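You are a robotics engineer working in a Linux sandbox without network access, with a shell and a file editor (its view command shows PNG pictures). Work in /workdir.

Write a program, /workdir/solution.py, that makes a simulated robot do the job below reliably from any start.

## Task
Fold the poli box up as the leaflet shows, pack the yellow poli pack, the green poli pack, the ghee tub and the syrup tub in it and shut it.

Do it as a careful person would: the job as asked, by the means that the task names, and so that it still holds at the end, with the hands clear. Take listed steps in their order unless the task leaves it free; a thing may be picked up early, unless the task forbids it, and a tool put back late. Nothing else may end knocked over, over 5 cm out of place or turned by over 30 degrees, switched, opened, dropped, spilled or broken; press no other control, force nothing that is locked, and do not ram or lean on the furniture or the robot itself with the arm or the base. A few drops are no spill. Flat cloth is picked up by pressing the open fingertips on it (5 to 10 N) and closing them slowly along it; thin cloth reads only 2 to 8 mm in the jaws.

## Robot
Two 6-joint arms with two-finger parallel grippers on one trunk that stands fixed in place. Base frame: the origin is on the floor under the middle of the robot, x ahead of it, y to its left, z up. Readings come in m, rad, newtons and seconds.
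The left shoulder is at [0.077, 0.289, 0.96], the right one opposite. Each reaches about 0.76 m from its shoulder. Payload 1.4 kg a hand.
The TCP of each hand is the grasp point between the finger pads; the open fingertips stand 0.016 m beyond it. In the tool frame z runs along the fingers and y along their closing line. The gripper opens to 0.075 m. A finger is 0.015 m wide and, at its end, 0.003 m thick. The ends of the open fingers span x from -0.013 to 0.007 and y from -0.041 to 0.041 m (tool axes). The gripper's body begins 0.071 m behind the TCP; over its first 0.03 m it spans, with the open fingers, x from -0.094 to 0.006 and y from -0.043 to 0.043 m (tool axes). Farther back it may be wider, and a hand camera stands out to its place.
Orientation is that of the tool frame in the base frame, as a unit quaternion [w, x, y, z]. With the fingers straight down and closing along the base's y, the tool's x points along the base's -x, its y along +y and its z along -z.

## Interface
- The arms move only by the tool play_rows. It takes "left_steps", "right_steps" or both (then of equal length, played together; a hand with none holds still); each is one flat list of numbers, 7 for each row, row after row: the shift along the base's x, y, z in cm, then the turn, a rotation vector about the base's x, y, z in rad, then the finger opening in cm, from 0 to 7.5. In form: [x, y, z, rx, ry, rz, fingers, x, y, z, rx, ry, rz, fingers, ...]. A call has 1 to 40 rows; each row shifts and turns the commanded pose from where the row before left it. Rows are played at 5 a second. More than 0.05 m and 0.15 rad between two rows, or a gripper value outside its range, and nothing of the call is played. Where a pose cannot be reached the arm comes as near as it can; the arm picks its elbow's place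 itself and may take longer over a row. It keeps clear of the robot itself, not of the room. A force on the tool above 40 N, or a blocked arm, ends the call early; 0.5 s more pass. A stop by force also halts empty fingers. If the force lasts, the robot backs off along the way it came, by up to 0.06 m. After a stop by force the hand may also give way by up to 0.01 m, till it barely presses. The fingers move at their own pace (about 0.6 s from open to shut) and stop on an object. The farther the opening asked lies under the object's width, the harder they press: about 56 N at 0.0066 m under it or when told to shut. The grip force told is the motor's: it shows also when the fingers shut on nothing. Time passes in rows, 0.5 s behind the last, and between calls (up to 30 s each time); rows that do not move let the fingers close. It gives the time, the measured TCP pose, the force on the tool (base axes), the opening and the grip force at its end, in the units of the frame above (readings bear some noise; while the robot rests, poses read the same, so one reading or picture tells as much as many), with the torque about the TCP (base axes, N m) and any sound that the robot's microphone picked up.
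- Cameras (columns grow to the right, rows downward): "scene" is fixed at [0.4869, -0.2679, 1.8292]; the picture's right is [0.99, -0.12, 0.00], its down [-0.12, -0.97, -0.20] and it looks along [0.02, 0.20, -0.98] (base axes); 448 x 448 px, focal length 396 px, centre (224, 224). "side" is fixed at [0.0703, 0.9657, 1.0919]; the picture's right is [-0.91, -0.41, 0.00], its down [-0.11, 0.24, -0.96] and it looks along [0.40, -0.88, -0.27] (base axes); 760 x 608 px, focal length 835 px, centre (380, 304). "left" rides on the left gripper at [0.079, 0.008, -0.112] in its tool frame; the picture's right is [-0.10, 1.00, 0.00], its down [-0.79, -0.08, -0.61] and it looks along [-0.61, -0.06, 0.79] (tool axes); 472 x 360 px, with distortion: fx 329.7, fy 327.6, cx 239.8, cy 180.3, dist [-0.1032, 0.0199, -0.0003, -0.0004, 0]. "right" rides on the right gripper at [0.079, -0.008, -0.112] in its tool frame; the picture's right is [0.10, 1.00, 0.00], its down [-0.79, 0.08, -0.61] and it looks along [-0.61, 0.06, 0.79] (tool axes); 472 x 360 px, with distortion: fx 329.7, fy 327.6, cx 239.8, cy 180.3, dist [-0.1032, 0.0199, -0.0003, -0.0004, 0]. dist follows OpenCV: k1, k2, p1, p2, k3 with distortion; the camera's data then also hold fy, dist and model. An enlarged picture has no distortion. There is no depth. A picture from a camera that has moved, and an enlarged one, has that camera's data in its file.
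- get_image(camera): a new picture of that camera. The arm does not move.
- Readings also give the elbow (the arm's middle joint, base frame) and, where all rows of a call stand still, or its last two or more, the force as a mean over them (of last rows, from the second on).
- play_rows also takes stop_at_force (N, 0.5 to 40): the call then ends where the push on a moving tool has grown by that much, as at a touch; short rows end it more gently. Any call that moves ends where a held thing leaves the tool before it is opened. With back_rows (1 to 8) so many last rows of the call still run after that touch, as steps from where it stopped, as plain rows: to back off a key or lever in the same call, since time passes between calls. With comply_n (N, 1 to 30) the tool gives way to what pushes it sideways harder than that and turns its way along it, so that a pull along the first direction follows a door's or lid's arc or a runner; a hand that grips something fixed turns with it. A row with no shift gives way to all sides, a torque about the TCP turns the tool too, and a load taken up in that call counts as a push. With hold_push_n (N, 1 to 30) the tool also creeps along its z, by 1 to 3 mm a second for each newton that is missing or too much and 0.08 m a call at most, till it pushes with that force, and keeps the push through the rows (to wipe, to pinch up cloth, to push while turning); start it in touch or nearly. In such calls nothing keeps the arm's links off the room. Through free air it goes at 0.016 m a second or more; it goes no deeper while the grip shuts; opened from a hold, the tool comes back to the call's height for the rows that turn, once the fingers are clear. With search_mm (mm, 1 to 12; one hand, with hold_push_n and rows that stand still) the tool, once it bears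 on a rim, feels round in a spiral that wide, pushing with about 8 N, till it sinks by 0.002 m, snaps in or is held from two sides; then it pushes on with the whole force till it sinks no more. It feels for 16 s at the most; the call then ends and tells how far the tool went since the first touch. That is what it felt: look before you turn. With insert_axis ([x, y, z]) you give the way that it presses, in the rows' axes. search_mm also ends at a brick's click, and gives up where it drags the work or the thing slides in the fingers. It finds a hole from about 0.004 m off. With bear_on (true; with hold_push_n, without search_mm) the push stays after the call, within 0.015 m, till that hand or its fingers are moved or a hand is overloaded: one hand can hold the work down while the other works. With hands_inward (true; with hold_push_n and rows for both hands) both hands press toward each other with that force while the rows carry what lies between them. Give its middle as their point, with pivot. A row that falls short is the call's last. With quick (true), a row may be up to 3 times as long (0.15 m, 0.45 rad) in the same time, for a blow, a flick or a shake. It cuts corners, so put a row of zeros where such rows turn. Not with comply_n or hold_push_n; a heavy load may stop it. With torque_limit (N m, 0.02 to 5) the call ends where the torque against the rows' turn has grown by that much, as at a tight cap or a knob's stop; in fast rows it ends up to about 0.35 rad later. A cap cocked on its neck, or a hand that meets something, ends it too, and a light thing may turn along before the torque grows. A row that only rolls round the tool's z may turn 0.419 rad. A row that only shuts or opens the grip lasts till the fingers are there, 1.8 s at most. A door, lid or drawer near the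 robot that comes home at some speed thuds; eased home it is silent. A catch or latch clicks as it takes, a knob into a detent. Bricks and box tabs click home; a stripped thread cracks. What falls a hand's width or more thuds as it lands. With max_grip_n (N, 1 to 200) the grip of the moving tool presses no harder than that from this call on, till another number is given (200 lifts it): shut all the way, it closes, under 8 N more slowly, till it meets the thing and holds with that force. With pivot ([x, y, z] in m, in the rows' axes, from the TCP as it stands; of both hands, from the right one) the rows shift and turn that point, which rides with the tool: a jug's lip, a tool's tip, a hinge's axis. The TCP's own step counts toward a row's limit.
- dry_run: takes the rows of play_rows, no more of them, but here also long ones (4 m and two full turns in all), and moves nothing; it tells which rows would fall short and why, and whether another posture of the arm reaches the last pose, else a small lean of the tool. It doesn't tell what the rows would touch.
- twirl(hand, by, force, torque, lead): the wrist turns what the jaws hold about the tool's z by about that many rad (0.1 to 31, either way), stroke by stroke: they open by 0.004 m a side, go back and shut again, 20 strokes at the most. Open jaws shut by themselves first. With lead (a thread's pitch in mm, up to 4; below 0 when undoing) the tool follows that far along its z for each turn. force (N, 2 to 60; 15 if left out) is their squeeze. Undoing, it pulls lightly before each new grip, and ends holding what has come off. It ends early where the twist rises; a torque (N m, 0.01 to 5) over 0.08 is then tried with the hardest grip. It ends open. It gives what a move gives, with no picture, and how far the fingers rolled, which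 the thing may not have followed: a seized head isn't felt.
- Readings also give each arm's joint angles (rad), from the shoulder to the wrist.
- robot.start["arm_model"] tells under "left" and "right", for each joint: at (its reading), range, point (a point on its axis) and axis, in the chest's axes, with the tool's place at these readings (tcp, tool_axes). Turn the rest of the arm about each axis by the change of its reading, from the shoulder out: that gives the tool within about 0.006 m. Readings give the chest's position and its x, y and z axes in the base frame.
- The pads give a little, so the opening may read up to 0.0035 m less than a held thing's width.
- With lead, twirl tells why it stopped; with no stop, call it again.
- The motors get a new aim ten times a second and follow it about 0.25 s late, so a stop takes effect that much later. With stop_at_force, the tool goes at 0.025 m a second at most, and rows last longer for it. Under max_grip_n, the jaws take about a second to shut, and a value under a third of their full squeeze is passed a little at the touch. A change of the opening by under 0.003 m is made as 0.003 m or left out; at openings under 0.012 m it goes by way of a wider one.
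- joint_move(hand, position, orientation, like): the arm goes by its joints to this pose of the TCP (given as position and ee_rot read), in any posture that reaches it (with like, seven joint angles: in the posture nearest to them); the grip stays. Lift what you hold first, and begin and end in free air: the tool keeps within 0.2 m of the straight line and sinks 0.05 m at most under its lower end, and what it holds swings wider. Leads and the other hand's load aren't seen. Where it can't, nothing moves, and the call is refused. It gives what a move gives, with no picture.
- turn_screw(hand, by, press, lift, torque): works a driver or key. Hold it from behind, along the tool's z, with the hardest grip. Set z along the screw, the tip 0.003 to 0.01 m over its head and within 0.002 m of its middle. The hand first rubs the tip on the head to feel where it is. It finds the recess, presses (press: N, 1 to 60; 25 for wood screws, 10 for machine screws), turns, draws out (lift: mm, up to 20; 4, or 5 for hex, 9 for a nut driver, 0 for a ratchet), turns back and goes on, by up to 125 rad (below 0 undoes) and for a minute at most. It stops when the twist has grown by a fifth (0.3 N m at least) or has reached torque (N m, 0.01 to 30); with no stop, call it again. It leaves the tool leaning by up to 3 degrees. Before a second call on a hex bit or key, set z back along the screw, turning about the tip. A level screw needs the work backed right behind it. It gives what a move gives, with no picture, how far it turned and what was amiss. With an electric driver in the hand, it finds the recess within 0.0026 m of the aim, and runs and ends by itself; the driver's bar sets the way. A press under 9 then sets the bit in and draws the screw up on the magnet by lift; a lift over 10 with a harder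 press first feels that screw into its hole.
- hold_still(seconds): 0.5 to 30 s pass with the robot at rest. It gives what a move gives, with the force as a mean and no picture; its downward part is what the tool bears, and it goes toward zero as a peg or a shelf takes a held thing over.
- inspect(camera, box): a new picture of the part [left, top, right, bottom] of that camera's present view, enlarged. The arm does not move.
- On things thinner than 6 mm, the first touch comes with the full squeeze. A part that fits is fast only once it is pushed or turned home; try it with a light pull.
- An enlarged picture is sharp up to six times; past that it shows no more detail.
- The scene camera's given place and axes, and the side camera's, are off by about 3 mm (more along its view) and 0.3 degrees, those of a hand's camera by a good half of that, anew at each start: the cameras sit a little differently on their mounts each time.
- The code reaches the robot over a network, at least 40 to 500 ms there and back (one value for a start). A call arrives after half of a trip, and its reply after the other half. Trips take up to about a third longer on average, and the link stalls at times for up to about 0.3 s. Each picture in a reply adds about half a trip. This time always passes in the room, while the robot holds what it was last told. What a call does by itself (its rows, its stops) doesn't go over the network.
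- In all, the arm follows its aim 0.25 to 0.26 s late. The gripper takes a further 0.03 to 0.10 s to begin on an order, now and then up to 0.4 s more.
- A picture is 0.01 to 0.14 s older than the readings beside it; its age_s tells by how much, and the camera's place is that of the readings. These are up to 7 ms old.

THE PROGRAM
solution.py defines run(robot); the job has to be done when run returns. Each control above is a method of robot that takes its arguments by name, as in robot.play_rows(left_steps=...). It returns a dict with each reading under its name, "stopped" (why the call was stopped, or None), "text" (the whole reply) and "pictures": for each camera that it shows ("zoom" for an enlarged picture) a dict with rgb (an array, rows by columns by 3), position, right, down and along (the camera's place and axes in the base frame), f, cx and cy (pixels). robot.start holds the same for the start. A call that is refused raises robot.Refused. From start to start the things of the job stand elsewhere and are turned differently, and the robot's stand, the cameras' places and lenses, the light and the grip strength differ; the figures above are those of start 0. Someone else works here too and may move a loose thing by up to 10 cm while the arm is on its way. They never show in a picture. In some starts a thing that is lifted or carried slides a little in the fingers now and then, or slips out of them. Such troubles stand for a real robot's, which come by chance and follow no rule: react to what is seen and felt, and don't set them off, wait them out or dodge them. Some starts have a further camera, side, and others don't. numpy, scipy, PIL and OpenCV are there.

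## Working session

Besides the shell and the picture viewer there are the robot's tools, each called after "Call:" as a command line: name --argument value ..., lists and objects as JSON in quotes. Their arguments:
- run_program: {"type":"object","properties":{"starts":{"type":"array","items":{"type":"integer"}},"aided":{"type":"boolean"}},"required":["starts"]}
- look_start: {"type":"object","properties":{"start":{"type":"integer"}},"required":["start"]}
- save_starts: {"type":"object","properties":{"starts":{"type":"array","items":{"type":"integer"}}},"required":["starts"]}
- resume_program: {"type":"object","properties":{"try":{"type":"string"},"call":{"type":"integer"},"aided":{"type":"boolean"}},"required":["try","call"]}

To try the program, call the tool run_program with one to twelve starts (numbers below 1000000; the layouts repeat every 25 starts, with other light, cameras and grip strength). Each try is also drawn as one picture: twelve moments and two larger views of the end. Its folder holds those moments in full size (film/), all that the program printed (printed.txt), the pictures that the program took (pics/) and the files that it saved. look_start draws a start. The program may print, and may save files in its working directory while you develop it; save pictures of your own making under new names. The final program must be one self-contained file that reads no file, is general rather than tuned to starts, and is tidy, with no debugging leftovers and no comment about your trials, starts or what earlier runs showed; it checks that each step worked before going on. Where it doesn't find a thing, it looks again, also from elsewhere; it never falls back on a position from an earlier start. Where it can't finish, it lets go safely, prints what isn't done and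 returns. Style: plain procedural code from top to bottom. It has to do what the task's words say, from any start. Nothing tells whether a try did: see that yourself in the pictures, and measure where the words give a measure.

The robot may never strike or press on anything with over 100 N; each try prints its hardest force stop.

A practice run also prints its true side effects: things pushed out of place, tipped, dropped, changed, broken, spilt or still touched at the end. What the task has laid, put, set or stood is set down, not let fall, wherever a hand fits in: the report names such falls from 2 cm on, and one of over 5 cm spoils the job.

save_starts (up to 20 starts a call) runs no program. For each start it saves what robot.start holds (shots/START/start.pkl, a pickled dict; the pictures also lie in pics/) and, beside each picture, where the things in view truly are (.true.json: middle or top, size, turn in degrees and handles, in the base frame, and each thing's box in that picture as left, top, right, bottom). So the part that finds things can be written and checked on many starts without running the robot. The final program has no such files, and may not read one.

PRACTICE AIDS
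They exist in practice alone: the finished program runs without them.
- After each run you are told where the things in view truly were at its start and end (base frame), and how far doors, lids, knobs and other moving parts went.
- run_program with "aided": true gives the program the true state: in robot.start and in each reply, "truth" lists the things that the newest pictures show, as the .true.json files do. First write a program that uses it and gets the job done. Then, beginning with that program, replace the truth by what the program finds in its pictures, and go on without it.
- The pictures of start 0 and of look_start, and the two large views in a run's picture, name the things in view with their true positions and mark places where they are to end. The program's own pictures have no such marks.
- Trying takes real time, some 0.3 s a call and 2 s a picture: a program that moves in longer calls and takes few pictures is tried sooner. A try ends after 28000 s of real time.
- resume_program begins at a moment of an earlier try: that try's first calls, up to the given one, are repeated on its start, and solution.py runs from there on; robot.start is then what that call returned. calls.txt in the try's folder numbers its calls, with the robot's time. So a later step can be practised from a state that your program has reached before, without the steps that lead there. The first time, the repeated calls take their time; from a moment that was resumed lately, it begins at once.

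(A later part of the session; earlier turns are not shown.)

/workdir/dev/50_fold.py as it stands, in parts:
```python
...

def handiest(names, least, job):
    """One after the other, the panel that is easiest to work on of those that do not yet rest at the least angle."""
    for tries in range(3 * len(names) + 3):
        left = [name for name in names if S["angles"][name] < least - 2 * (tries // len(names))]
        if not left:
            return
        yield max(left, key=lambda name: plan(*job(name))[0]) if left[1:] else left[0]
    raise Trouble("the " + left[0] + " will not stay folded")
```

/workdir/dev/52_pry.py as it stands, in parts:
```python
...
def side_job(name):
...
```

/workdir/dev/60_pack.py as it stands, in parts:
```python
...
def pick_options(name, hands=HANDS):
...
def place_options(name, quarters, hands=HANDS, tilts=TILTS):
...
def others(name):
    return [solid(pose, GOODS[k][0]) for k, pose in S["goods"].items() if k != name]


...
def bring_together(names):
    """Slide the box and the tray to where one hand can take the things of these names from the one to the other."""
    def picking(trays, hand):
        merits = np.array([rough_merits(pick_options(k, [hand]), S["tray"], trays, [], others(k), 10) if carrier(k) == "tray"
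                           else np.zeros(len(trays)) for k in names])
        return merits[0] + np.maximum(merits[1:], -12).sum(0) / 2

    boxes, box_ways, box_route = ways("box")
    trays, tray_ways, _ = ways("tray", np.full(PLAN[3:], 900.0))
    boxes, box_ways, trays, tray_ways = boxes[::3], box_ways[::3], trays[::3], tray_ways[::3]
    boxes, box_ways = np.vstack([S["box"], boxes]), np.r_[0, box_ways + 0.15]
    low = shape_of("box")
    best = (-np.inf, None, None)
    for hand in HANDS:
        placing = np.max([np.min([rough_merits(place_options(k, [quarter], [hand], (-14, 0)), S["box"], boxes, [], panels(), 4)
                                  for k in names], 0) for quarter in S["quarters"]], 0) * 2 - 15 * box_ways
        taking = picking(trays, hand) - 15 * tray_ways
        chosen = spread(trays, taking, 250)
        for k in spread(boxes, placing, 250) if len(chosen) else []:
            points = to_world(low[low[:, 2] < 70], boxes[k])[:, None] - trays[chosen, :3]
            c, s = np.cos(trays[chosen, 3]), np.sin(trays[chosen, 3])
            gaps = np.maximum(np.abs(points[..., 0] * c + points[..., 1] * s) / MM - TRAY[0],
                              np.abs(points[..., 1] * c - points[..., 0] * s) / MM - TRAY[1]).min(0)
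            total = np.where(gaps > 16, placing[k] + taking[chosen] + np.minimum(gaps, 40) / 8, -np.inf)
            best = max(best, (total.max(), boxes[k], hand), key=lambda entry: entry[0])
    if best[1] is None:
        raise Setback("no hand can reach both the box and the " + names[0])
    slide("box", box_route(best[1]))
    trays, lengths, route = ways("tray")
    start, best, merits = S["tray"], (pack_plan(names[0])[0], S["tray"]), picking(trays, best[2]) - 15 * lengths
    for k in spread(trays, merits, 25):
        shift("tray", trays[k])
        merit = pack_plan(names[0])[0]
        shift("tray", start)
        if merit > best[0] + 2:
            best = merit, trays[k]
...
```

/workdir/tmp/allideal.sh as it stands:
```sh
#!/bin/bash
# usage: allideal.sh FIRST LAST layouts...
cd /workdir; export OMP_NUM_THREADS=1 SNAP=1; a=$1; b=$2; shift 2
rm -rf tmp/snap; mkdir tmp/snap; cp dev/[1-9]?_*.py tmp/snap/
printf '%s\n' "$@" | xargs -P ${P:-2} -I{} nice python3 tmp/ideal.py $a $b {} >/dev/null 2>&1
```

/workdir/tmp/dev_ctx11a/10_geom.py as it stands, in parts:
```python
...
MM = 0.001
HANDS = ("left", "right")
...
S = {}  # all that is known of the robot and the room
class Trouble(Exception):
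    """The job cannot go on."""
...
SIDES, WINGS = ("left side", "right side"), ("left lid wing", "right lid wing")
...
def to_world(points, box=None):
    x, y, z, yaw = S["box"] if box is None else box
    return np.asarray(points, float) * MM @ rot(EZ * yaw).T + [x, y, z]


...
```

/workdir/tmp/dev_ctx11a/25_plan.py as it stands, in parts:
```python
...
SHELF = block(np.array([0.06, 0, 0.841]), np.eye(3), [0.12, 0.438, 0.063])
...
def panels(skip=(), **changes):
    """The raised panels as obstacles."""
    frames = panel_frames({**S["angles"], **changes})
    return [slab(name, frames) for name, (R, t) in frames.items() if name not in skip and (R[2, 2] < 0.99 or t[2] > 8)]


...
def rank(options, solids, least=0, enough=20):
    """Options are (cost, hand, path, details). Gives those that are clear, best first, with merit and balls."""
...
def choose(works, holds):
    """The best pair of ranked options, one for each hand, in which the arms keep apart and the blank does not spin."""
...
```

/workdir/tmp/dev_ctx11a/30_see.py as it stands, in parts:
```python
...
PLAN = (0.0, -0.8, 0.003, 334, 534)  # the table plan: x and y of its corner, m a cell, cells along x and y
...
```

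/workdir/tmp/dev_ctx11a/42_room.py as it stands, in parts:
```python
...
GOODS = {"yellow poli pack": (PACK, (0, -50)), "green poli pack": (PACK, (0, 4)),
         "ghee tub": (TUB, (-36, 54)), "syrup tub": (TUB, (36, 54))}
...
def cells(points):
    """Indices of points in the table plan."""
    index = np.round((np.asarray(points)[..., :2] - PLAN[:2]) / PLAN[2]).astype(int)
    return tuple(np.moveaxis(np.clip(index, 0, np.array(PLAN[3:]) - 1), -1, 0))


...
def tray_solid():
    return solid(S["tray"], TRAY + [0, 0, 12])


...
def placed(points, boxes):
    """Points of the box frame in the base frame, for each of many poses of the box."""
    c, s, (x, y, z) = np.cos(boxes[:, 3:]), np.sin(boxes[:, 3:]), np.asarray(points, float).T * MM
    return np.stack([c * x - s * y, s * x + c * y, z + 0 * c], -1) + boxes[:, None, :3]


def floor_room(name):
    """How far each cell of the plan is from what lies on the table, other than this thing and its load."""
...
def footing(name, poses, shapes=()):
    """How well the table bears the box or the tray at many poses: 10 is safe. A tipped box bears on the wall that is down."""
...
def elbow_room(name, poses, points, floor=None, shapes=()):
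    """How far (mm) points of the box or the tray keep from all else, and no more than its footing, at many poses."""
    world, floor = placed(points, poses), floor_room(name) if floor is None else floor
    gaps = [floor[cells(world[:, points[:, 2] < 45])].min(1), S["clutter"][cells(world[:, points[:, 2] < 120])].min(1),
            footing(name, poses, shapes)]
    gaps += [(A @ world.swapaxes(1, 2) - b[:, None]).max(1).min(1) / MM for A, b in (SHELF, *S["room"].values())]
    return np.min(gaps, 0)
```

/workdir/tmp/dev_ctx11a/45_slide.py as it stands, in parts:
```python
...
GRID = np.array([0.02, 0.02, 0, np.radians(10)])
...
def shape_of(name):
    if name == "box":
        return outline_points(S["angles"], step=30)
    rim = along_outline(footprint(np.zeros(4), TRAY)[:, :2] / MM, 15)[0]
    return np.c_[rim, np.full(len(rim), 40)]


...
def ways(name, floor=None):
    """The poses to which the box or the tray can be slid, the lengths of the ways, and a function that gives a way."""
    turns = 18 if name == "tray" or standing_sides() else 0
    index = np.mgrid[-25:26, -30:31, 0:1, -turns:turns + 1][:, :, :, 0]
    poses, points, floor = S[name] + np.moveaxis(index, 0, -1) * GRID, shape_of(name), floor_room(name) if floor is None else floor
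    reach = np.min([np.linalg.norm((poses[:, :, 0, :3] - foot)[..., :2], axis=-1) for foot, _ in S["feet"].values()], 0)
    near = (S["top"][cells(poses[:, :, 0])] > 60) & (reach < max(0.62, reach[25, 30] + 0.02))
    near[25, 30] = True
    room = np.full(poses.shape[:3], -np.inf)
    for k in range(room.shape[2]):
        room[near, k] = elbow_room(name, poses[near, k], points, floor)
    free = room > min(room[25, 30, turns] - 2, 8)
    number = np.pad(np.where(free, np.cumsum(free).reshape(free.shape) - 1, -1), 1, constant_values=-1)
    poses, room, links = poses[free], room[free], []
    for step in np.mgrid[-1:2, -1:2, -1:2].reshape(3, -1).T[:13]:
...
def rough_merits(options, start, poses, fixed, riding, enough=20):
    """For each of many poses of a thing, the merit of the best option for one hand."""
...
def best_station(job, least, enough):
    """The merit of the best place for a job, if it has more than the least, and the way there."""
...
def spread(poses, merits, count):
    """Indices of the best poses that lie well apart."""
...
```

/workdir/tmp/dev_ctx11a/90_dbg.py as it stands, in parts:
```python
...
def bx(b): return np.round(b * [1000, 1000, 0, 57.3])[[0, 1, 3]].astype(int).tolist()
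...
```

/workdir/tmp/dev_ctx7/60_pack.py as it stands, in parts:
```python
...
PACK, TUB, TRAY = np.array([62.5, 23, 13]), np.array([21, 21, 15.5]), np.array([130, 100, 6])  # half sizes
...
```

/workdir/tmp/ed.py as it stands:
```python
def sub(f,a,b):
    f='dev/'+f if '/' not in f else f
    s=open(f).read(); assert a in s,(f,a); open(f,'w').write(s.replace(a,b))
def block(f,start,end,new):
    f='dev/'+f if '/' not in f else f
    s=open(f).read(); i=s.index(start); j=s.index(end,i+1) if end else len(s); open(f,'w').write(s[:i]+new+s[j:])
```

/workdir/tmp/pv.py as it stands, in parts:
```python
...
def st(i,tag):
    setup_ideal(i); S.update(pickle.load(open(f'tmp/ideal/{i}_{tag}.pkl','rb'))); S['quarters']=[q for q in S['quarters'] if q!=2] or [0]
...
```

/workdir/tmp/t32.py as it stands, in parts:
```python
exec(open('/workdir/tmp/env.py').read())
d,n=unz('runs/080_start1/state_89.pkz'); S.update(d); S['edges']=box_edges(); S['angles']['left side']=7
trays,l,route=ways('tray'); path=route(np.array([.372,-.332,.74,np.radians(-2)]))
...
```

View /workdir/tmp/a.png

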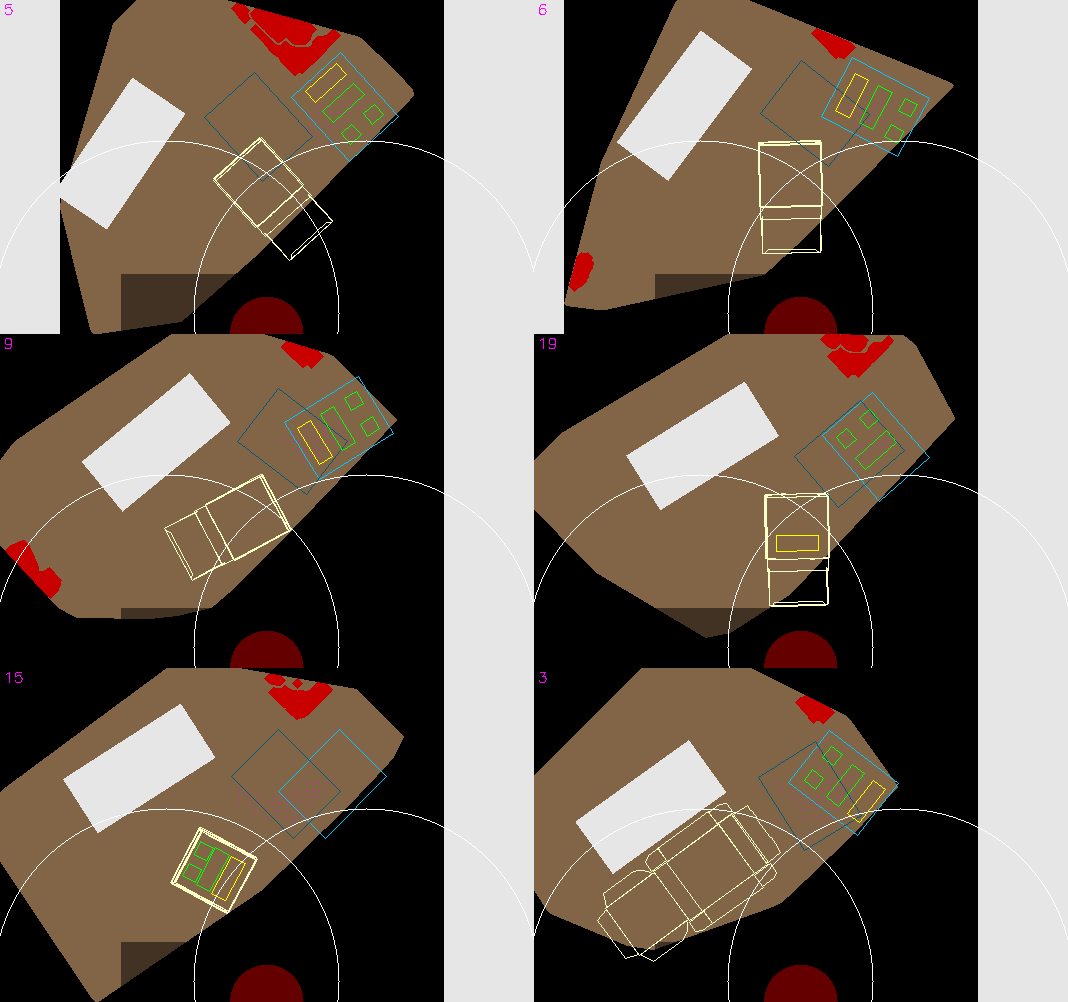

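```bash
cd /workdir && export OMP_NUM_THREADS=1 && cat > tmp/t34.py <<'E'
exec(open('/workdir/tmp/pv.py').read())
ims=[]
for i in (5,6,9,19):
    st(i,'x'); names=[k for k in GOODS if k not in S['packed']]
    t=time.time()
    trays, tray_ways, _ = ways("tray", np.full(PLAN[3:], 900.0))
    t2,l2,route=ways('tray')
    print(i,names[0],len(trays),len(t2),'quarters',S['quarters'])
    for hand in HANDS:
        m=np.array([rough_merits(pick_options(k, [hand]), S["tray"], trays, [], others(k), 10) for k in names])
        tot=m[0]+np.maximum(m[1:], -12).sum(0)/2-15*tray_ways
        k=tot.argmax(); print(' ',hand,'free',bx(trays[k]),m[:,k].round(),(m[0]>-np.inf).sum())
        m=np.array([rough_merits(pick_options(k, [hand]), S["tray"], t2, [], others(k), 10) for k in names])
        tot=m[0]+np.maximum(m[1:], -12).sum(0)/2-15*l2
        k=tot.argmax(); print(' ',hand,'box ',bx(t2[k]),m[:,k].round(),(m[0]>-np.inf).sum())
        pl=rank(place_options(names[0],S['quarters'],[hand]),panels(),enough=4); print('   place',[(round(a[0]),a[1][3]) for a in pl])
    print(time.time()-t)
E
python3 tmp/t34.py
```

```text
5 yellow poli pack 7554 166 quarters [0, 1, 3]
  left free [419, 46, 42] [10. 10. 10. 10.] 5269
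  left box  [579, -194, -48] [-inf -inf -inf -inf] 0
   place [(4, (-25, 0)), (4, (-14, 0)), (3, (-25, 1)), (3, (-25, 1)), (3, (-14, 1)), (3, (-14, 1)), (3, (0, 1)), (3, (0, 1))]
  right free [459, -74, 132] [10. 10. 10. 10.] 3931
  right box  [579, -194, -48] [-8.  3.  6. 10.] 8
   place [(3, (-25, 3)), (3, (-25, 1)), (3, (-14, 3)), (3, (-14, 1))]
4.407018661499023
6 yellow poli pack 7871 289 quarters [0, 1, 3]
  left free [459, 57, 62] [10. 10. 10. 10.] 5428
  left box  [619, -183, 42] [-inf -inf -inf -inf] 0
   place [(4, (-25, 0)), (3, (-25, 3)), (3, (-25, 1)), (3, (-14, 3)), (3, (-14, 1)), (3, (0, 1)), (1, (14, 0))]
  right free [439, -43, 132] [10. 10. 10. 10.] 3940
  right box  [639, -183, 122] [  4.  -8.  -3. -inf] 119
   place [(3, (-25, 3)), (3, (-14, 3))]
5.447993755340576
9 yellow poli pack 6426 705 quarters [0, 1, 3]
  left free [458, 123, 122] [10. 10. 10. 10.] 4291
  left box  [618, -117, 42] [-inf -inf -inf -inf] 0
   place [(4, (-25, 0)), (4, (-14, 0)), (4, (0, 0)), (4, (0, 0)), (3, (-25, 1)), (3, (-25, 3)), (3, (-14, 1)), (3, (-14, 3)), (3, (0, 3)), (3, (0, 1)), (1, (14, 0))]
  right free [498, -37, 132] [ 6.  6. 10.  4.] 2480
  right box  [618, -117, 222] [ 10.  -6. -inf -inf] 141
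   place [(4, (-25, 0)), (4, (-14, 0)), (3, (-25, 3)), (3, (-25, 3)), (3, (-14, 3)), (3, (-14, 3)), (3, (0, 3)), (3, (0, 3))]
4.2835423946380615
19 green poli pack 6258 396 quarters [0]
  left free [442, 34, 41] [10. 10. 10.] 4565
  left box  [602, -206, -49] [-inf -inf -inf] 0
   place [(4, (-25, 0)), (4, (-14, 0)), (4, (0, 0))]
  right free [482, -86, 131] [10. 10. 10.] 4113
  right box  [602, -206, 141] [ 4.  9. 10.] 161
   place [(4, (-25, 0)), (4, (-14, 0)), (4, (0, 0))]
3.287383556365967
```

```bash
cd /workdir && export OMP_NUM_THREADS=1 && head -n 24 tmp/ideal/3.txt | cut -c1-170; cat dev/90_dbg.py | head -80; cat dev/55_fold2.py dev/57_lid.py
```

```text
=== layout 3 [401, 271, 36] [615, -28, 32]
pry 
  ready [401, 271, 36] merit 70 l c0 [-112, 0, 1] t3 r-27 None cpu 0
lift_side LS=87 LFE=-15 LBE=-15
  slide tray [615, -28, 32] -> [655, -128, 52]
setback: there is no room for it
pry 
  ready [401, 271, 36] merit 70 l c0 [-112, 0, 1] t3 r-27 None cpu 0
lift_side LS=87 LFE=-15 LBE=-15
setback: there is no room for it
pry 
  ready [401, 271, 36] merit 70 l c0 [-112, 0, 1] t3 r-27 None cpu 0
lift_side LS=87 LFE=-15 LBE=-15
setback: there is no room for it
pry 
  ready [401, 271, 36] merit 70 l c0 [-112, 0, 1] t3 r-27 None cpu 0
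lift_side LS=87 LFE=-15 LBE=-15
setback: there is no room for it
pry 
  ready [401, 271, 36] merit 70 l c0 [-112, 0, 1] t3 r-27 None cpu 0
lift_side LS=87 LFE=-15 LBE=-15
setback: there is no room for it
pry 
  ready [401, 271, 36] merit 70 l c0 [-112, 0, 1] t3 r-27 None cpu 0


import pickle, time, zlib, sys, traceback
np.set_printoptions(precision=1, suppress=True, linewidth=200)
DBG = dict(q=None, truth=[], T={}, n=0, t0=time.time(), keep=True)
class Counter:
    def __init__(s, r, n=0): s.r = r; s.n = n; s.start = getattr(r, "start", None); s.Refused = getattr(r, "Refused", None)
    def __getattr__(s, k):
        def f(**kw):
            s.n += 1
            s.last = getattr(s.r, k)(**kw)
            odd = [l for l in s.last['text'].split('\n') if l and not l.startswith(('left_', 'right_', 'chest', 't:', 'left joints', 'right joints', 'stops so far'))]
            if odd and k in ('play_rows', 'hold_still', 'joint_move'):
                print('   >>', s.n, '/'.join(f.name for f in traceback.extract_stack()[-3:-7:-1]), [l[:150] for l in odd])
            if s.last.get('pictures'): DBG['truth'] = s.last.get('truth', [])
            return s.last
        return f
def slim(): return {k: v for k, v in S.items() if k != 'robot'}
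def save(tag):
    if DBG['keep']: open(f'state_{S["robot"].n}.pkz', 'wb').write(zlib.compress(pickle.dumps((slim(), S['robot'].n)), 1))
    print('@%d %s t=%.0f real=%.0f' % (S['robot'].n, tag, S['reply'].get('t', 0), time.time() - DBG['t0']))
def unz(path): return pickle.loads(zlib.decompress(open(path, 'rb').read()))
def load(robot, path):
    d, n = unz(path); S.update(d); S['robot'] = Counter(robot, n); S['edges'] = box_edges()
AB = lambda n: ''.join(w[0] for w in n.split()).upper()
def ang(A=None): return ' '.join('%s=%.0f' % (AB(k), v) for k, v in (A or S['angles']).items() if abs(v) > .5)
def desc(o):
    if o is None: return None
    p, R = o[2][min(1, len(o[2]) - 1)][:2]; q = inverse(o[1], p, R)[0]
    return '%s c%.0f %s t%d r%d' % (o[1][0], o[0], to_box(p + R[:, 2] * .016).round().astype(int).tolist(), np.degrees(np.arccos(-R[2, 2])), np.degrees(q[5]))
def lag(h):
    p, R = true_pose(h)[:2]; a = S['aim'][h]; B = box_axes()
    return 'lag %s F %s' % (((p + R[:, 2] * .016 - a[0] - a[1][:, 2] * .016) @ B / MM).round().astype(int), (felt(h)[:3] @ B).round().astype(int))
def bx(b): return np.round(b * [1000, 1000, 0, 57.3])[[0, 1, 3]].astype(int).tolist()
def side(at=(0, 0, 40), size=0.3):
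    if 'side' not in S['robot'].start['pictures'] and 'side' not in S: return
    c = camera_of(S.setdefault('side', S['robot'].start['pictures'].get('side'))); P = to_world(at); u = project(c, P); s = size / 2 * c['f'] / ((P - c['position']) @ c['axes'][:, 2])
    H, W = c['rgb'].shape[:2]; s = min(s, H / 2 - 1); u = np.clip(u, s, [W - s, H - s])
    return S['robot'].inspect(camera='side', box=[int(u[0] - s), int(u[1] - s), int(u[0] + s), int(u[1] + s)])
def wrap(name):
    def deco(f):
        old = globals()[name]
        def g(*a, **k): return f(old, *a, **k)
        g.__name__ = name; globals()[name] = g
    return deco
@wrap('track_box')
def _(f, *a): DBG['q'] = f(*a); return DBG['q']
@wrap('locate')
def _(f, *a): r = f(*a); DBG['q'] = r[1]; return r
@wrap('fit_blank')
def _(f, *a): r = f(*a); print('%.2f' % r[2], end=' '); return r
@wrap('solve_calibration')
def _(f):
    r = f()
    if len(r) > 9: DBG['miss'] = np.round(r).astype(int).tolist()
    return r
@wrap('calibrate')
def _(f, *a): r = f(*a); print('\ncal', r, DBG.get('miss'), bx(S['box']), 'z %.1f' % (S['box'][2] * 1000)); return r
@wrap('measure')
def _(f, name, cam, reach, spin, expected={}):
    start, A = place_of(name).copy(), dict(S['angles']); small = {k: pickle.loads(pickle.dumps(S[k])) for k in ('box', 'angles', 'goods', 'tray', 'paper', 'room', 'cal', 'feet', 'packed')}
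    t = time.process_time(); ok = f(name, cam, reach, spin, expected); T = DBG['truth']; p = place_of(name)
    if DBG['keep']: open(f'm_{S["robot"].n}_{AB(name)}.pkz', 'wb').write(zlib.compress(pickle.dumps((small, name, cam, reach, spin, expected, T)), 1))
    s = '    see %s #%d%s%s q%.2f %s d%s' % (AB(name) if name in GOODS else name, S['robot'].n, ' ' + cam['hand'] if 'hand' in cam else '', ' WIDE' * (reach > .1), DBG['q'], '' if ok else 'NO', bx(p - start))
    own = [t for t in T if t['name'] == ('poli box' if name == 'box' else 'poli pack' if 'pack' in name else name)]
    if own:
        t = min(own, key=lambda t: np.linalg.norm(t['centre'][:2] - p[:2])); e = p - np.r_[t['centre'], np.radians(t['yaw'])]
        e[3] = (e[3] + np.pi / 2) % np.pi - np.pi / 2; s += ' err%s' % bx(e) + (' tilt%d' % t['tilt'] if t.get('tilt') else '')
    if name == 'box':
        now = {t['name'][9:]: t['now'] for t in T if 'now' in t}
        s += ' ' + ' '.join('%s=%.0f%s' % (AB(k), v, '(%.0f)' % now[k] if k in now else '') for k, v in S['angles'].items() if k in expected or abs(v - A[k]) > 3 or abs(v - now.get(k, v)) > 4)
    print(s); return ok
@wrap('ready')
def _(f, *a): t = time.process_time(); w, h = f(*a); print('  ready', bx(S['box']), 'merit %.0f' % DBG['m'], desc(w), desc(h), 'cpu %.0f' % (time.process_time() - t)); return w, h
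@wrap('plan')
def _(f, *a): r = f(*a); DBG['m'] = r[0]; return r
@wrap('attempt')
def _(f, job, action, expected, *a): print(action.__name__, ang(expected) if expected else ''); f(job, action, expected, *a); save('done')
@wrap('slide')
def _(f, name, path): print('  slide', name, bx(S[name]), '->', None if path is None else bx(path[-1])); f(name, path)


def pinching(name, tip, way, flip, opening=0.0, back=0.0, **angles):
    """The pose that has a panel between the fingers; they point `way` degrees from the flat blank's X."""
    R, t = panel_frames({**S["angles"], **angles})[name]
    z = turn(EZ, way) @ EX
    axes = np.array([cross(flip * EZ, z), flip * EZ, z]).T
    return tool(R @ ([*tip, CARD / 2] - back * z) + t, R @ axes, opening)


def ear_stroke(name, flip, lean, end):
    """The fingers take the ear from above and turn it about its crease, while the side leans out a little."""
    sx, sy = np.sign(PANELS[name][3][0])
    side, rest = PANELS[name][0], S["angles"][name]
    tip = sx * 121, sy * (93.3 + (42 if flip * sx * sy < 0 else 33))

    def pose(angle, opening=0.0, back=0.0):
        return pinching(name, tip, 90 + sx * 90 + lean, flip, opening, back, **{name: angle, side: 88})

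    last = springs_back_to(end)
    return ([pose(rest, 40, 35), pose(rest, 40), pose(rest)], [pose(a) for a in np.linspace(rest, end, 13)[1:]],
            [pose(a) for a in np.linspace(end, last, 7)[1:]], [pose(last, 30), pose(last, 30, 35)])


def flat_places():
    """Where the blank may be held against a level push."""
    places = [(0, x, y) for x in (-50, 0, 50) for y in (-55, 0, 55)]
    return places + [(1, x, y) for x in (-60, 0, 60) for y in (-180, -125, 125, 190, 260)]


def ear_job(name):
    works = []
    for end in (158, 100):
        if springs_back_to(end) > S["angles"][name] + 35 or end > 150:
            for flip in (-1, 1):
                for lean in (-15, 0, 15):
                    come, fold, _, go = strokes = ear_stroke(name, flip, lean, end)
                    keys = come[:2] + fold[1::2] + go[1:]
                    works += [(abs(lean) / 3 + (end < 150) * 12, hand, keys, strokes) for hand in HANDS]
    solids = panels() + panels(**{name: 60}) + panels(**{name: 120})
    return works, panels((name, PANELS[name][0])), holds_at(flat_places(), 8), solids


def fold_ears():
    for name in handiest(EARS, 80, ear_job):
        attempt(lambda: ear_job(name), roll_and_hold, {name: 86.0})


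def exerting(pose, point, force, moment=(0, 0, 0)):
    """The pose with a force at a point and a moment, given in the box frame."""
    B = box_axes()
    return (*pose[:3], np.r_[B @ force, cross(to_world(point) - pose[0], B @ force) + B @ moment])


def tilt_stroke(name, y, lean, flip, end):
    """The fingers take a side and tip the box on its back or its front, so that the table folds the wall there."""
    sx, sy = np.sign(PANELS[name][1][0]), np.sign(end)

    def pose(tilt, opening=0.0, back=0.0, share=0.0):
        held = pinching(name, (sx * 113, sy * y), 90 + sx * (90 - sy * lean), flip, opening, back, base=tilt)
        return exerting(held, (0, sy * 96.5, 0), -EZ * (3.5 - sy) * share, -EX * 0.3 * sy * share)

    return ([pose(0, 30, 50), pose(0, 30), pose(0)], [pose(a, share=1) for a in np.linspace(0, end, 11)[1:]],
            [pose(a, share=max(0.0, a / end * 2 - 1)) for a in np.linspace(end, 0, 11)[1:]], [pose(0, 30), pose(0, 30, 50)])


def tilt_job(wall, end):
    works = []
    for name in SIDES:
        for y in (-10, 25, 45, 65):
            for flip in (-1, 1):
                for lean in (0, 12, 24, 35, 46, 58):
                    come, fold, back, go = strokes = tilt_stroke(name, y, lean, flip, end)
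                    keys = come[:2] + fold[1::2] + back[4:5] + go
                    works += [(abs(lean - abs(end) / 2) / 8, hand, keys, strokes) for hand in HANDS]
    rest = {wall: springs_back_to(abs(end) - 5)}
    states = [{}, {}] + [{"base": a, wall: abs(a)} for a in np.r_[np.linspace(0, end, 6)[1:], end / 2]] + [rest, rest]
    return works, sweeping(states, SIDES), None, [], *states[2::2]


def wall_end(x, front, top, inner):
    """A point on the free edge of the inner wall, the wall's normal and the way out along it."""
    R, t = panel_frames({**S["angles"], "front wall": front, "wall top": top, "inner wall": inner})["inner wall"]
    return R @ [x, -198, 0] + t, R[:, 2], -R[:, 1]


def wall_roll_stroke(x, upright):
    """The inner finger takes the wall up and rolls it over, while the outer one comes down behind it and backs it up."""
    need = TORQUE * 180
    front, top, inner = (S["angles"][name] for name in ("front wall", "wall top", "inner wall"))

    def pose(front, top, inner, lever=np.inf, push=0.0, off=0.0):
        total = front + top + inner
        axes = turn(EX, np.interp(total, (190, 255), (15, 0))) @ upright
        end, normal, out = wall_end(x, front, top, inner)
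        margin = min(np.interp(total, (150, 190), (19, 11)), end[2] - 3)
        tip = end - margin * (out if total > 90 else EZ) - 1.5 * (normal if total > 90 else EY) - EY * off
        opening = max(0.0, (tip[1] + 96.5 + np.interp(total, (190, 230), (5, 0))) / abs(axes[1, 1]))
        force = normal * need / (lever - margin * (total > 90)) - out * push - EZ * np.interp(total, (205, 240), (0, 9))
        at = pad_corner(axes, np.sign(upright[1, 1]), opening + 3) - EZ * 1.5
        backing = max(0.0, (1.25 * need + np.cross(tip - [x, -96.5, 1.5], force)[0]) / 45) * (total > 190)
        pose = tool(tip, axes, opening, at, force)
        return (*pose[:3], pose[3] + tool(tip, axes, opening, at + axes.T @ ([x, -98, 46] - tip), EY * backing)[3])

    stroke = [pose(front, top, inner, off=14), pose(front, top, inner, push=2.5)]
    stroke += [pose(a, top + 7, inner + 6, 100, np.interp(a, (20, 60), (3, 1))) for a in np.linspace(front + 13, 90, 6)]
    stroke += [pose(90, a, inner + 11, 59, 2) for a in np.linspace(top + 15, 90, 6)]
    return stroke + [pose(90, 90, a, 46.5) for a in np.linspace(inner + 24, 76, 6)]


def wall_job():
    works = []
    for x in (-20, 0, 20):
        for flip in (-1, 1):
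            for lean in (-35, -22, -10, 0, 10, 22, 35):
                poses = wall_roll_stroke(x, turn(EY, lean) @ facing(EY, flip))
                works += [(abs(lean) / 3 + abs(x) / 20, hand, [poses[0], *poses[4::3]], poses) for hand in HANDS]
    places = [(abs(x) / 30 + max(0, y - 30) / 8, x, y) for x in (-50, -25, 0, 25, 50) for y in (10, 35, 55, 70)]
    return works, panels((*FRONT, "left front ear", "right front ear")), holds_at(places, 14, (0, -5, 0)), panels()


def seat_job():
    works = []
    for flip in (-1, 1):
        for lean in (-30, -15, 0, 15, 30):
            axes = turn(EX, lean) @ facing(EX, flip)
            poses = [tool((0, -92, z + abs(lean) / 12), axes, 70, force=-EZ * force) for z, force in ((72, 0), (52, 0), (51, 24))]
            works += [(abs(lean) / 2, hand, poses, poses) for hand in HANDS]
    return works, panels(FRONT)


def roll_wall(hand, stroke, hold):
    take_hold(hold)
    travel(hand, stroke[0], 70)
    work(hand, stroke[1:], hold)
    p, R, _, load = stroke[-1]
    play({hand: [(p, R, 0.0, load)] * 7}, max_grip_n=40)
    if not 6 < gap(hand) < 12:
        raise Setback("the front wall has not closed")
    move(hand, (p, R, 30.0, NO_LOAD), rows=4, max_grip_n=200)


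def press_down(hand, poses, hold):
    travel(hand, poses[0], 80, "box")
    move(hand, *poses[1:], *poses[1::-1], step=5)


def fold_front():
    for _ in range(7):
        if sum(S["angles"][name] for name in FRONT) < 12:
            attempt(lambda: tilt_job("front wall", -55), pinch_and_turn, {"front wall": 20.0})
        elif not wall_closed(S["angles"]):
            attempt(wall_job, roll_wall, dict.fromkeys(FRONT, 90.0))
        else:
            attempt(seat_job, press_down, dict.fromkeys(FRONT, 90.0))
            if S["clicks"] >= 2:
                return
    raise Trouble("the front wall's tabs are not home")


def lid_state(total):
    """How the back wall and the lid share a push that brings the lid to this angle from the table."""
    wall, lid = S["angles"]["back wall"], S["angles"]["lid"]
    first = min(1.0, (total - wall - lid) / (90 - wall + 11 + 0.6 * lid))
    return {"back wall": wall + (90 - wall) * first, "lid": total - wall - (90 - wall) * first}


def on_lid(x, length, state):
    """A point on the outside of the lid, so far from its crease, and the way in which it is pushed shut."""
    R, t = panel_frames({**S["angles"], **state})["lid"]
    return R @ [x, 144.6 + length, 0] + t, R[:, 2]


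def lid_stroke(x, axes, totals):
    """The shut fingers take the lid by its end and push it over."""
    def pose(total, share, off=0.0):
        length = np.interp(total, (90, 150), (195, 120)) if total > 90 else 223
        point, normal = on_lid(x, length, lid_state(total))
        tip = point + axes[:, 2] * 28 * (total <= 90) + EY * (5 + off)
        return tool(tip, axes, 0, force=normal * share * TORQUE * 180 / length)

    rest = S["angles"]["back wall"] + S["angles"]["lid"]
    return [pose(totals[0], 0, 25)] + [pose(a, 0.8) for a in totals[1:]], [pose(a, 0.3) for a in totals[-2:3:-1]] + [pose(65, 0, 30)]


def lid_job(end=130):
    totals = np.linspace(S["angles"]["back wall"] + S["angles"]["lid"], end, 9)
    works = []
    for x in (-50, 0, 50):
        for roll in range(0, 360, 45):
            for lean in (-30, 0, 30):
                for tilt in (0, 20):
                    strokes = lid_stroke(x, turn(EX, -tilt) @ turn(EY, lean) @ turn(EZ, roll) @ DOWN, totals)
                    works += [(abs(lean) / 6 + abs(x) / 25 + tilt / 10, hand, strokes[0], strokes) for hand in HANDS]
    states = [lid_state(a) for a in totals]
    places = [(abs(x) / 30, x, y) for x in (-40, 0, 40) for y in (-50, -30, -10)]
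    return works, sweeping(states, ("lid", "lid flap")), holds_at(places, 12), sweeping(states), *states[::2]


def roll_stroke(name, tip, way, flip, end, yielding={}):
    """The fingers take a panel and turn it about its crease; the panels that bear it give way to the angles given."""
    rest, last = S["angles"][name], springs_back_to(end)

    def state(angle, share):
        return {name: angle, **{k: S["angles"][k] + (v - S["angles"][k]) * share for k, v in yielding.items()}}

    def pose(angle, share=0.0, opening=0.0, back=0.0):
        return pinching(name, tip, way, flip, opening, back, **state(angle, share))

    fold, back = np.linspace((rest, 0), (end, 1), 13)[1:], np.linspace((end, 1), (last, 0), 7)[1:]
    strokes = ([pose(rest, 0, 45, 40), pose(rest, 0, 45), pose(rest)], [pose(*a) for a in fold], [pose(*a) for a in back],
               [pose(last, 0, 25), pose(last, 0, 25, 40)])
    return strokes, strokes[0][:2] + strokes[1][1::2] + strokes[3][1:], [state(*a) for a in [(rest, 0)] * 2 + [*fold[1::2], (last, 0)]]


def base_places():
    return [(0, x, y) for x in (-50, 0, 50) for y in (-55, -20, 20)]


def wing_job(name, end=164):
    sx, works = np.sign(PANELS[name][1][0]), []
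    for lean in (6, 12, 18):
        strokes, keys, states = roll_stroke(name, (sx * 119, 294), -90 - sx * lean, -sx, end)
        works += [(abs(lean - 12) / 3, hand, keys, strokes) for hand in HANDS]
    return works, sweeping(states, (name, "lid"), ("lid flap",)), holds_at(base_places(), 10), sweeping(states), *states[::3]


def flap_job(end=95):
    works = []
    for x in (-40, 0, 40):
        for flip in (-1, 1):
            for lean in (-30, -15, 0, 15, 30):
                strokes, keys, states = roll_stroke("lid flap", (x, 344), lean - 90, flip, end, {"back wall": S["angles"]["back wall"] - 15})
                works += [(abs(lean) / 6 + abs(x) / 25, hand, keys, strokes) for hand in HANDS]
    return works, sweeping(states, ("lid flap", "lid")), holds_at(base_places(), 10), sweeping(states), *states[::3]


def push_lid(hand, strokes, hold):
    push, back = strokes
    take_hold(hold)
    travel(hand, push[0], 110)
    work(hand, push[1:] + back, hold, 10)


def fold_lid():
    for name in handiest(["back wall"], 14, None):
        attempt(lambda: tilt_job(name, 70), pinch_and_turn, {name: 22.0, "lid": 0.0})
    for name in handiest(["back wall"], 32, None):
        attempt(lid_job, push_lid, {name: 40.0, "lid": 16.0}, 42)
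    for name in handiest(WINGS, 89, wing_job):
        attempt(lambda: wing_job(name), roll_and_hold, {name: 93.0, "lid flap": -7.0})
    for name in handiest(["lid flap"], 43, None):
        attempt(flap_job, pinch_and_turn, {name: 50.0})
```

```bash
cd /workdir && export OMP_NUM_THREADS=1 && cat > tmp/t35.py <<'E'
exec(open('/workdir/tmp/pv.py').read())
st(3,'x'); S['angles']['left side']=7.
boxes,l,route=ways('box'); print(len(boxes),elbow_room('box',S['box'][None],shape_of('box')))
print([bx(b) for b in boxes[:40]])
job=side_job('left side'); print(plan(*job)[0])
_p=plan
def plan(*a):
    r=_p(*a); print(bx(S['box']),round(r[0],1),end='; '); return r
print(best_station(job,-np.inf,42)[0])
P=shape_of('box'); 
for dx,dy in ((0,0),(-20,0),(0,-20),(-20,-20),(-40,-40),(-20,-60),(0,-60),(20,-100),(0,-100),(-20,-100),(0,-140),(20,-140),(40,-180)):
    b=S['box']+[dx/1000,dy/1000,0,0]; w=placed(P,b[None])
    print(dx,dy,'floor',floor_room('box')[cells(w)].min().round(),'foot',footing('box',b[None]).round(),'top',S['top'][cells(b)].round(),[((A @ w.swapaxes(1, 2) - bb[:, None]).max(1).min(1) / MM).round() for A, bb in (SHELF, *S["room"].values())])
E
python3 tmp/t35.py
```

```text
53 [7.8]
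[[281, 411, 36], [281, 431, 36], [301, 351, 36], [301, 371, 36], [301, 391, 36], [321, 291, 36], [321, 311, 36], [321, 331, 36], [321, 351, 36], [321, 371, 36], [341, 251, 36], [341, 271, 36], [341, 291, 36], [341, 311, 36], [341, 331, 36], [361, 191, 36], [361, 211, 36], [361, 231, 36], [361, 251, 36], [361, 271, 36], [361, 291, 36], [361, 311, 36], [381, 131, 36], [381, 151, 36], [381, 171, 36], [381, 191, 36], [381, 211, 36], [381, 231, 36], [381, 251, 36], [381, 271, 36], [381, 291, 36], [401, 91, 36], [401, 111, 36], [401, 131, 36], [401, 151, 36], [401, 171, 36], [401, 191, 36], [401, 211, 36], [401, 231, 36], [401, 251, 36]]
-inf
[421, 171, 36] -inf; [361, 291, 36] -inf; [461, 171, 36] -inf; [381, 231, 36] -inf; [441, 131, 36] -inf; [401, 271, 36] -inf; [421, 231, 36] -inf; -inf
0 0 floor 139.0 foot [44.] top 174.0 [array([32.]), array([8.]), array([189.]), array([590.])]
-20 0 floor 152.0 foot [37.] top 155.0 [array([31.]), array([22.]), array([189.]), array([590.])]
0 -20 floor 122.0 foot [41.] top 167.0 [array([32.]), array([17.]), array([209.]), array([570.])]
-20 -20 floor 137.0 foot [35.] top 147.0 [array([31.]), array([33.]), array([209.]), array([570.])]
-40 -40 floor 138.0 foot [27.] top 122.0 [array([31.]), array([61.]), array([229.]), array([550.])]
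-20 -60 floor 109.0 foot [30.] top 134.0 [array([31.]), array([57.]), array([249.]), array([530.])]
0 -60 floor 92.0 foot [37.] top 154.0 [array([32.]), array([40.]), array([249.]), array([530.])]
20 -100 floor 54.0 foot [39.] top 158.0 [array([37.]), array([48.]), array([289.]), array([490.])]
0 -100 floor 68.0 foot [32.] top 141.0 [array([32.]), array([64.]), array([289.]), array([490.])]
-20 -100 floor 85.0 foot [26.] top 122.0 [array([31.]), array([80.]), array([289.]), array([490.])]
0 -140 floor 44.0 foot [28.] top 125.0 [array([32.]), array([87.]), array([329.]), array([450.])]
20 -140 floor 31.0 foot [35.] top 140.0 [array([37.]), array([71.]), array([329.]), array([450.])]
40 -180 floor 0.0 foot [36.] top 128.0 [array([37.]), array([78.]), array([369.]), array([410.])]
```

```bash
cd /workdir && export OMP_NUM_THREADS=1 && cat > tmp/t35.py <<'E'
exec(open('/workdir/tmp/pv.py').read())
st(3,'x'); S['angles']['left side']=7.
boxes,l,route=ways('box'); print([bx(b) for b in boxes[40:]])
for side in SIDES:
  S['angles'].update({k:0. for k in SIDES}); S['angles'][side]=7.
  for b in boxes[::3]:
    S['box']=b; works,obs,holds,hobs=side_job(side); r=rank(works,[*obs,tray_solid()]); h=rank(holds(),[*hobs,tray_solid()])
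    print(side,bx(b),[(x,sum(e[1][1]==x for e in r),sum(e[1][1]==x for e in h)) for x in HANDS],round(choose(r,h)[0],1))
E
python3 tmp/t35.py
```

```text
[[401, 271, 36], [421, 111, 36], [421, 131, 36], [421, 151, 36], [421, 171, 36], [421, 191, 36], [421, 211, 36], [421, 231, 36], [441, 131, 36], [441, 151, 36], [441, 171, 36], [441, 191, 36], [461, 171, 36]]
left side [281, 411, 36] [('left', 0, 89), ('right', 0, 0)] -inf
left side [301, 371, 36] [('left', 0, 116), ('right', 0, 0)] -inf
left side [321, 311, 36] [('left', 0, 170), ('right', 0, 0)] -inf
left side [321, 371, 36] [('left', 1, 154), ('right', 0, 0)] -inf
left side [341, 291, 36] [('left', 0, 208), ('right', 0, 0)] -inf
left side [361, 191, 36] [('left', 0, 283), ('right', 0, 0)] -inf
left side [361, 251, 36] [('left', 1, 248), ('right', 0, 0)] -inf
left side [361, 311, 36] [('left', 6, 218), ('right', 0, 0)] -inf
left side [381, 171, 36] [('left', 0, 307), ('right', 0, 0)] -inf
left side [381, 231, 36] [('left', 8, 269), ('right', 0, 0)] -inf
left side [381, 291, 36] [('left', 12, 232), ('right', 0, 0)] -inf
left side [401, 131, 36] [('left', 0, 311), ('right', 0, 0)] -inf
left side [401, 191, 36] [('left', 8, 289), ('right', 0, 0)] -inf
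left side [401, 251, 36] [('left', 15, 246), ('right', 0, 0)] -inf
left side [421, 131, 36] [('left', 0, 287), ('right', 0, 0)] -inf
left side [421, 191, 36] [('left', 15, 266), ('right', 0, 0)] -inf
left side [441, 131, 36] [('left', 8, 257), ('right', 0, 0)] -inf
left side [441, 191, 36] [('left', 20, 242), ('right', 0, 0)] -inf
right side [281, 411, 36] [('left', 12, 82), ('right', 0, 0)] -inf
right side [301, 371, 36] [('left', 17, 121), ('right', 0, 4)] -inf
right side [321, 311, 36] [('left', 15, 170), ('right', 0, 65)] 17.6
right side [321, 371, 36] [('left', 18, 177), ('right', 0, 2)] -inf
right side [341, 291, 36] [('left', 16, 241), ('right', 0, 104)] 29.3
right side [361, 191, 36] [('left', 13, 319), ('right', 0, 348)] 37.3
right side [361, 251, 36] [('left', 14, 320), ('right', 0, 213)] 33.8
right side [361, 311, 36] [('left', 15, 328), ('right', 0, 52)] 9.5
right side [381, 171, 36] [('left', 11, 413), ('right', 0, 439)] 36.6
right side [381, 231, 36] [('left', 12, 408), ('right', 0, 273)] 39.1
right side [381, 291, 36] [('left', 3, 411), ('right', 0, 75)] -inf
right side [401, 131, 36] [('left', 9, 481), ('right', 0, 539)] 38.1
right side [401, 191, 36] [('left', 9, 492), ('right', 0, 395)] 40.6
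right side [401, 251, 36] [('left', 10, 495), ('right', 0, 168)] 15.2
right side [421, 131, 36] [('left', 6, 538), ('right', 0, 561)] 41.6
right side [421, 191, 36] [('left', 6, 561), ('right', 0, 375)] 36.4
right side [441, 131, 36] [('left', 4, 581), ('right', 0, 548)] 41.0
right side [441, 191, 36] [('left', 4, 616), ('right', 0, 331)] 23.8
```

```bash
cd /workdir && export OMP_NUM_THREADS=1 && cat tmp/ed.py && cat > tmp/e1.py <<'E'
exec(open('tmp/ed.py').read())
block('dev/50_fold.py','def handiest','    raise Trouble("the " + left[0]','''def handiest(names, least, job):
    """One after the other, the panel that is easiest to work on of those that do not yet rest at the least angle."""
    failures = dict.fromkeys(names, 0)
    for tries in range(3 * len(names) + 3):
        left = [name for name in names if S["angles"][name] < least - 2 * (tries // len(names))]
        if not left:
            return
        name = max(left, key=lambda name: (-failures[name], plan(*job(name))[0])) if left[1:] else left[0]
        before = S["angles"][name]
        yield name
        failures[name] += S["angles"][name] < before + 15
''')
sub('dev/45_slide.py','reach < max(0.62, reach[25, 30] + 0.02))','reach < max(0.62 if name == "box" else 0.7, reach[25, 30] + 0.02))')
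block('dev/60_pack.py','    boxes, box_ways, box_route = ways("box")','    if best[1] is None:','''    boxes, box_ways, box_route = ways("box")
    boxes, box_ways = np.vstack([S["box"], boxes[::3]]), np.r_[0, box_ways[::3] + 0.15]
    trays, tray_ways, _ = ways("tray", np.full(PLAN[3:], 900.0))
    index = tuple(np.round((trays - S["tray"])[:, [0, 1, 3]] / GRID[[0, 1, 3]]).astype(int).T + 30)
    low, c, s = shape_of("box"), np.cos(trays[:, 3]), np.sin(trays[:, 3])
    best = (-np.inf, None, None)
    for hand in HANDS:
        placing = np.max([np.min([rough_merits(place_options(k, [quarter], [hand], (-14, 0)), S["box"], boxes, [], panels(), 4)
                                  for k in names], 0) for quarter in S["quarters"]], 0) * 2 - 15 * box_ways
        taking = np.full(len(trays), -np.inf)
        taking[::3] = picking(trays[::3], hand) - 15 * tray_ways[::3]
        for k in spread(boxes, placing, 250):
            if placing[k] + taking.max() + 5 > best[0]:
                x, y, _ = (to_world(low[low[:, 2] < 45], boxes[k])[:, None] - trays[:, :3]).T.swapaxes(1, 2) / MM
                gaps = np.maximum(np.abs(x * c + y * s) - TRAY[0], np.abs(y * c - x * s) - TRAY[1]).min(0)
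                free = np.zeros((61, 61, 61), bool)
                free[index], free[30, 30, 30] = gaps > 12, True
                labels = ndimage.label(free, np.ones((3, 3, 3)))[0]
                total = np.where(labels[index] == labels[30, 30, 30], placing[k] + taking + np.minimum(gaps, 40) / 8, -np.inf)
                best = max(best, (total.max(), boxes[k], hand), key=lambda entry: entry[0])
''')
E
python3 tmp/e1.py && sed -n '/^def bring_together/,/^def pack_one/p' dev/60_pack.py && sed -n '/^def handiest/,$p' dev/50_fold.py
```

```text
def sub(f,a,b):
    f='dev/'+f if '/' not in f else f
    s=open(f).read(); assert a in s,(f,a); open(f,'w').write(s.replace(a,b))
def block(f,start,end,new):
    f='dev/'+f if '/' not in f else f
    s=open(f).read(); i=s.index(start); j=s.index(end,i+1) if end else len(s); open(f,'w').write(s[:i]+new+s[j:])
def bring_together(names):
    """Slide the box and the tray to where one hand can take the things of these names from the one to the other."""
    def picking(trays, hand):
        merits = np.array([rough_merits(pick_options(k, [hand]), S["tray"], trays, [], others(k), 10) if carrier(k) == "tray"
                           else np.zeros(len(trays)) for k in names])
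        return merits[0] + np.maximum(merits[1:], -12).sum(0) / 2

    boxes, box_ways, box_route = ways("box")
    boxes, box_ways = np.vstack([S["box"], boxes[::3]]), np.r_[0, box_ways[::3] + 0.15]
    trays, tray_ways, _ = ways("tray", np.full(PLAN[3:], 900.0))
    index = tuple(np.round((trays - S["tray"])[:, [0, 1, 3]] / GRID[[0, 1, 3]]).astype(int).T + 30)
    low, c, s = shape_of("box"), np.cos(trays[:, 3]), np.sin(trays[:, 3])
    best = (-np.inf, None, None)
    for hand in HANDS:
        placing = np.max([np.min([rough_merits(place_options(k, [quarter], [hand], (-14, 0)), S["box"], boxes, [], panels(), 4)
                                  for k in names], 0) for quarter in S["quarters"]], 0) * 2 - 15 * box_ways
        taking = np.full(len(trays), -np.inf)
        taking[::3] = picking(trays[::3], hand) - 15 * tray_ways[::3]
        for k in spread(boxes, placing, 250):
            if placing[k] + taking.max() + 5 > best[0]:
                x, y, _ = (to_world(low[low[:, 2] < 45], boxes[k])[:, None] - trays[:, :3]).T.swapaxes(1, 2) / MM
                gaps = np.maximum(np.abs(x * c + y * s) - TRAY[0], np.abs(y * c - x * s) - TRAY[1]).min(0)
                free = np.zeros((61, 61, 61), bool)
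                free[index], free[30, 30, 30] = gaps > 12, True
                labels = ndimage.label(free, np.ones((3, 3, 3)))[0]
                total = np.where(labels[index] == labels[30, 30, 30], placing[k] + taking + np.minimum(gaps, 40) / 8, -np.inf)
                best = max(best, (total.max(), boxes[k], hand), key=lambda entry: entry[0])
    if best[1] is None:
        raise Setback("no hand can reach both the box and the " + names[0])
    slide("box", box_route(best[1]))
    trays, lengths, route = ways("tray")
    start, best, merits = S["tray"], (pack_plan(names[0])[0], S["tray"]), picking(trays, best[2]) - 15 * lengths
    for k in spread(trays, merits, 25):
        shift("tray", trays[k])
        merit = pack_plan(names[0])[0]
        shift("tray", start)
        if merit > best[0] + 2:
            best = merit, trays[k]
        if best[0] > 2:
            break
    slide("tray", route(best[1]))


def pack_one(name, pick, place):
def handiest(names, least, job):
    """One after the other, the panel that is easiest to work on of those that do not yet rest at the least angle."""
    failures = dict.fromkeys(names, 0)
    for tries in range(3 * len(names) + 3):
        left = [name for name in names if S["angles"][name] < least - 2 * (tries // len(names))]
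        if not left:
            return
        name = max(left, key=lambda name: (-failures[name], plan(*job(name))[0])) if left[1:] else left[0]
        before = S["angles"][name]
        yield name
        failures[name] += S["angles"][name] < before + 15
    raise Trouble("the " + left[0] + " will not stay folded")
```

```bash
cd /workdir && export OMP_NUM_THREADS=1 && sed -i 's/x, y, _ = (to_world(low\[low\[:, 2\] < 45\], boxes\[k\])\[:, None\] - trays\[:, :3\]).T.swapaxes(1, 2) \/ MM/x, y, _ = np.moveaxis(to_world(low[low[:, 2] < 45], boxes[k])[:, None] - trays[:, :3], -1, 0) \/ MM/' dev/60_pack.py && time tmp/allideal.sh 0 7 3 5 6 9 15 19; for i in 3 5 6 9 15 19; do echo "$i: $(grep -c slide tmp/ideal/$i.txt) slides; $(grep -c setback tmp/ideal/$i.txt) setbacks; $(grep -c '!!' tmp/ideal/$i.txt) warn; $(tail -n1 tmp/ideal/$i.txt)"; done
```

```text
3: 17 slides; 1 setbacks; 0 warn; DONE 3
5: 14 slides; 0 setbacks; 0 warn; DONE 5
6: 13 slides; 0 setbacks; 0 warn; DONE 6
9: 13 slides; 0 setbacks; 0 warn; DONE 9
15: 16 slides; 0 setbacks; 0 warn; DONE 15
19: 12 slides; 0 setbacks; 0 warn; DONE 19
real	2m50.676s
user	5m24.623s
sys	0m6.654s
```

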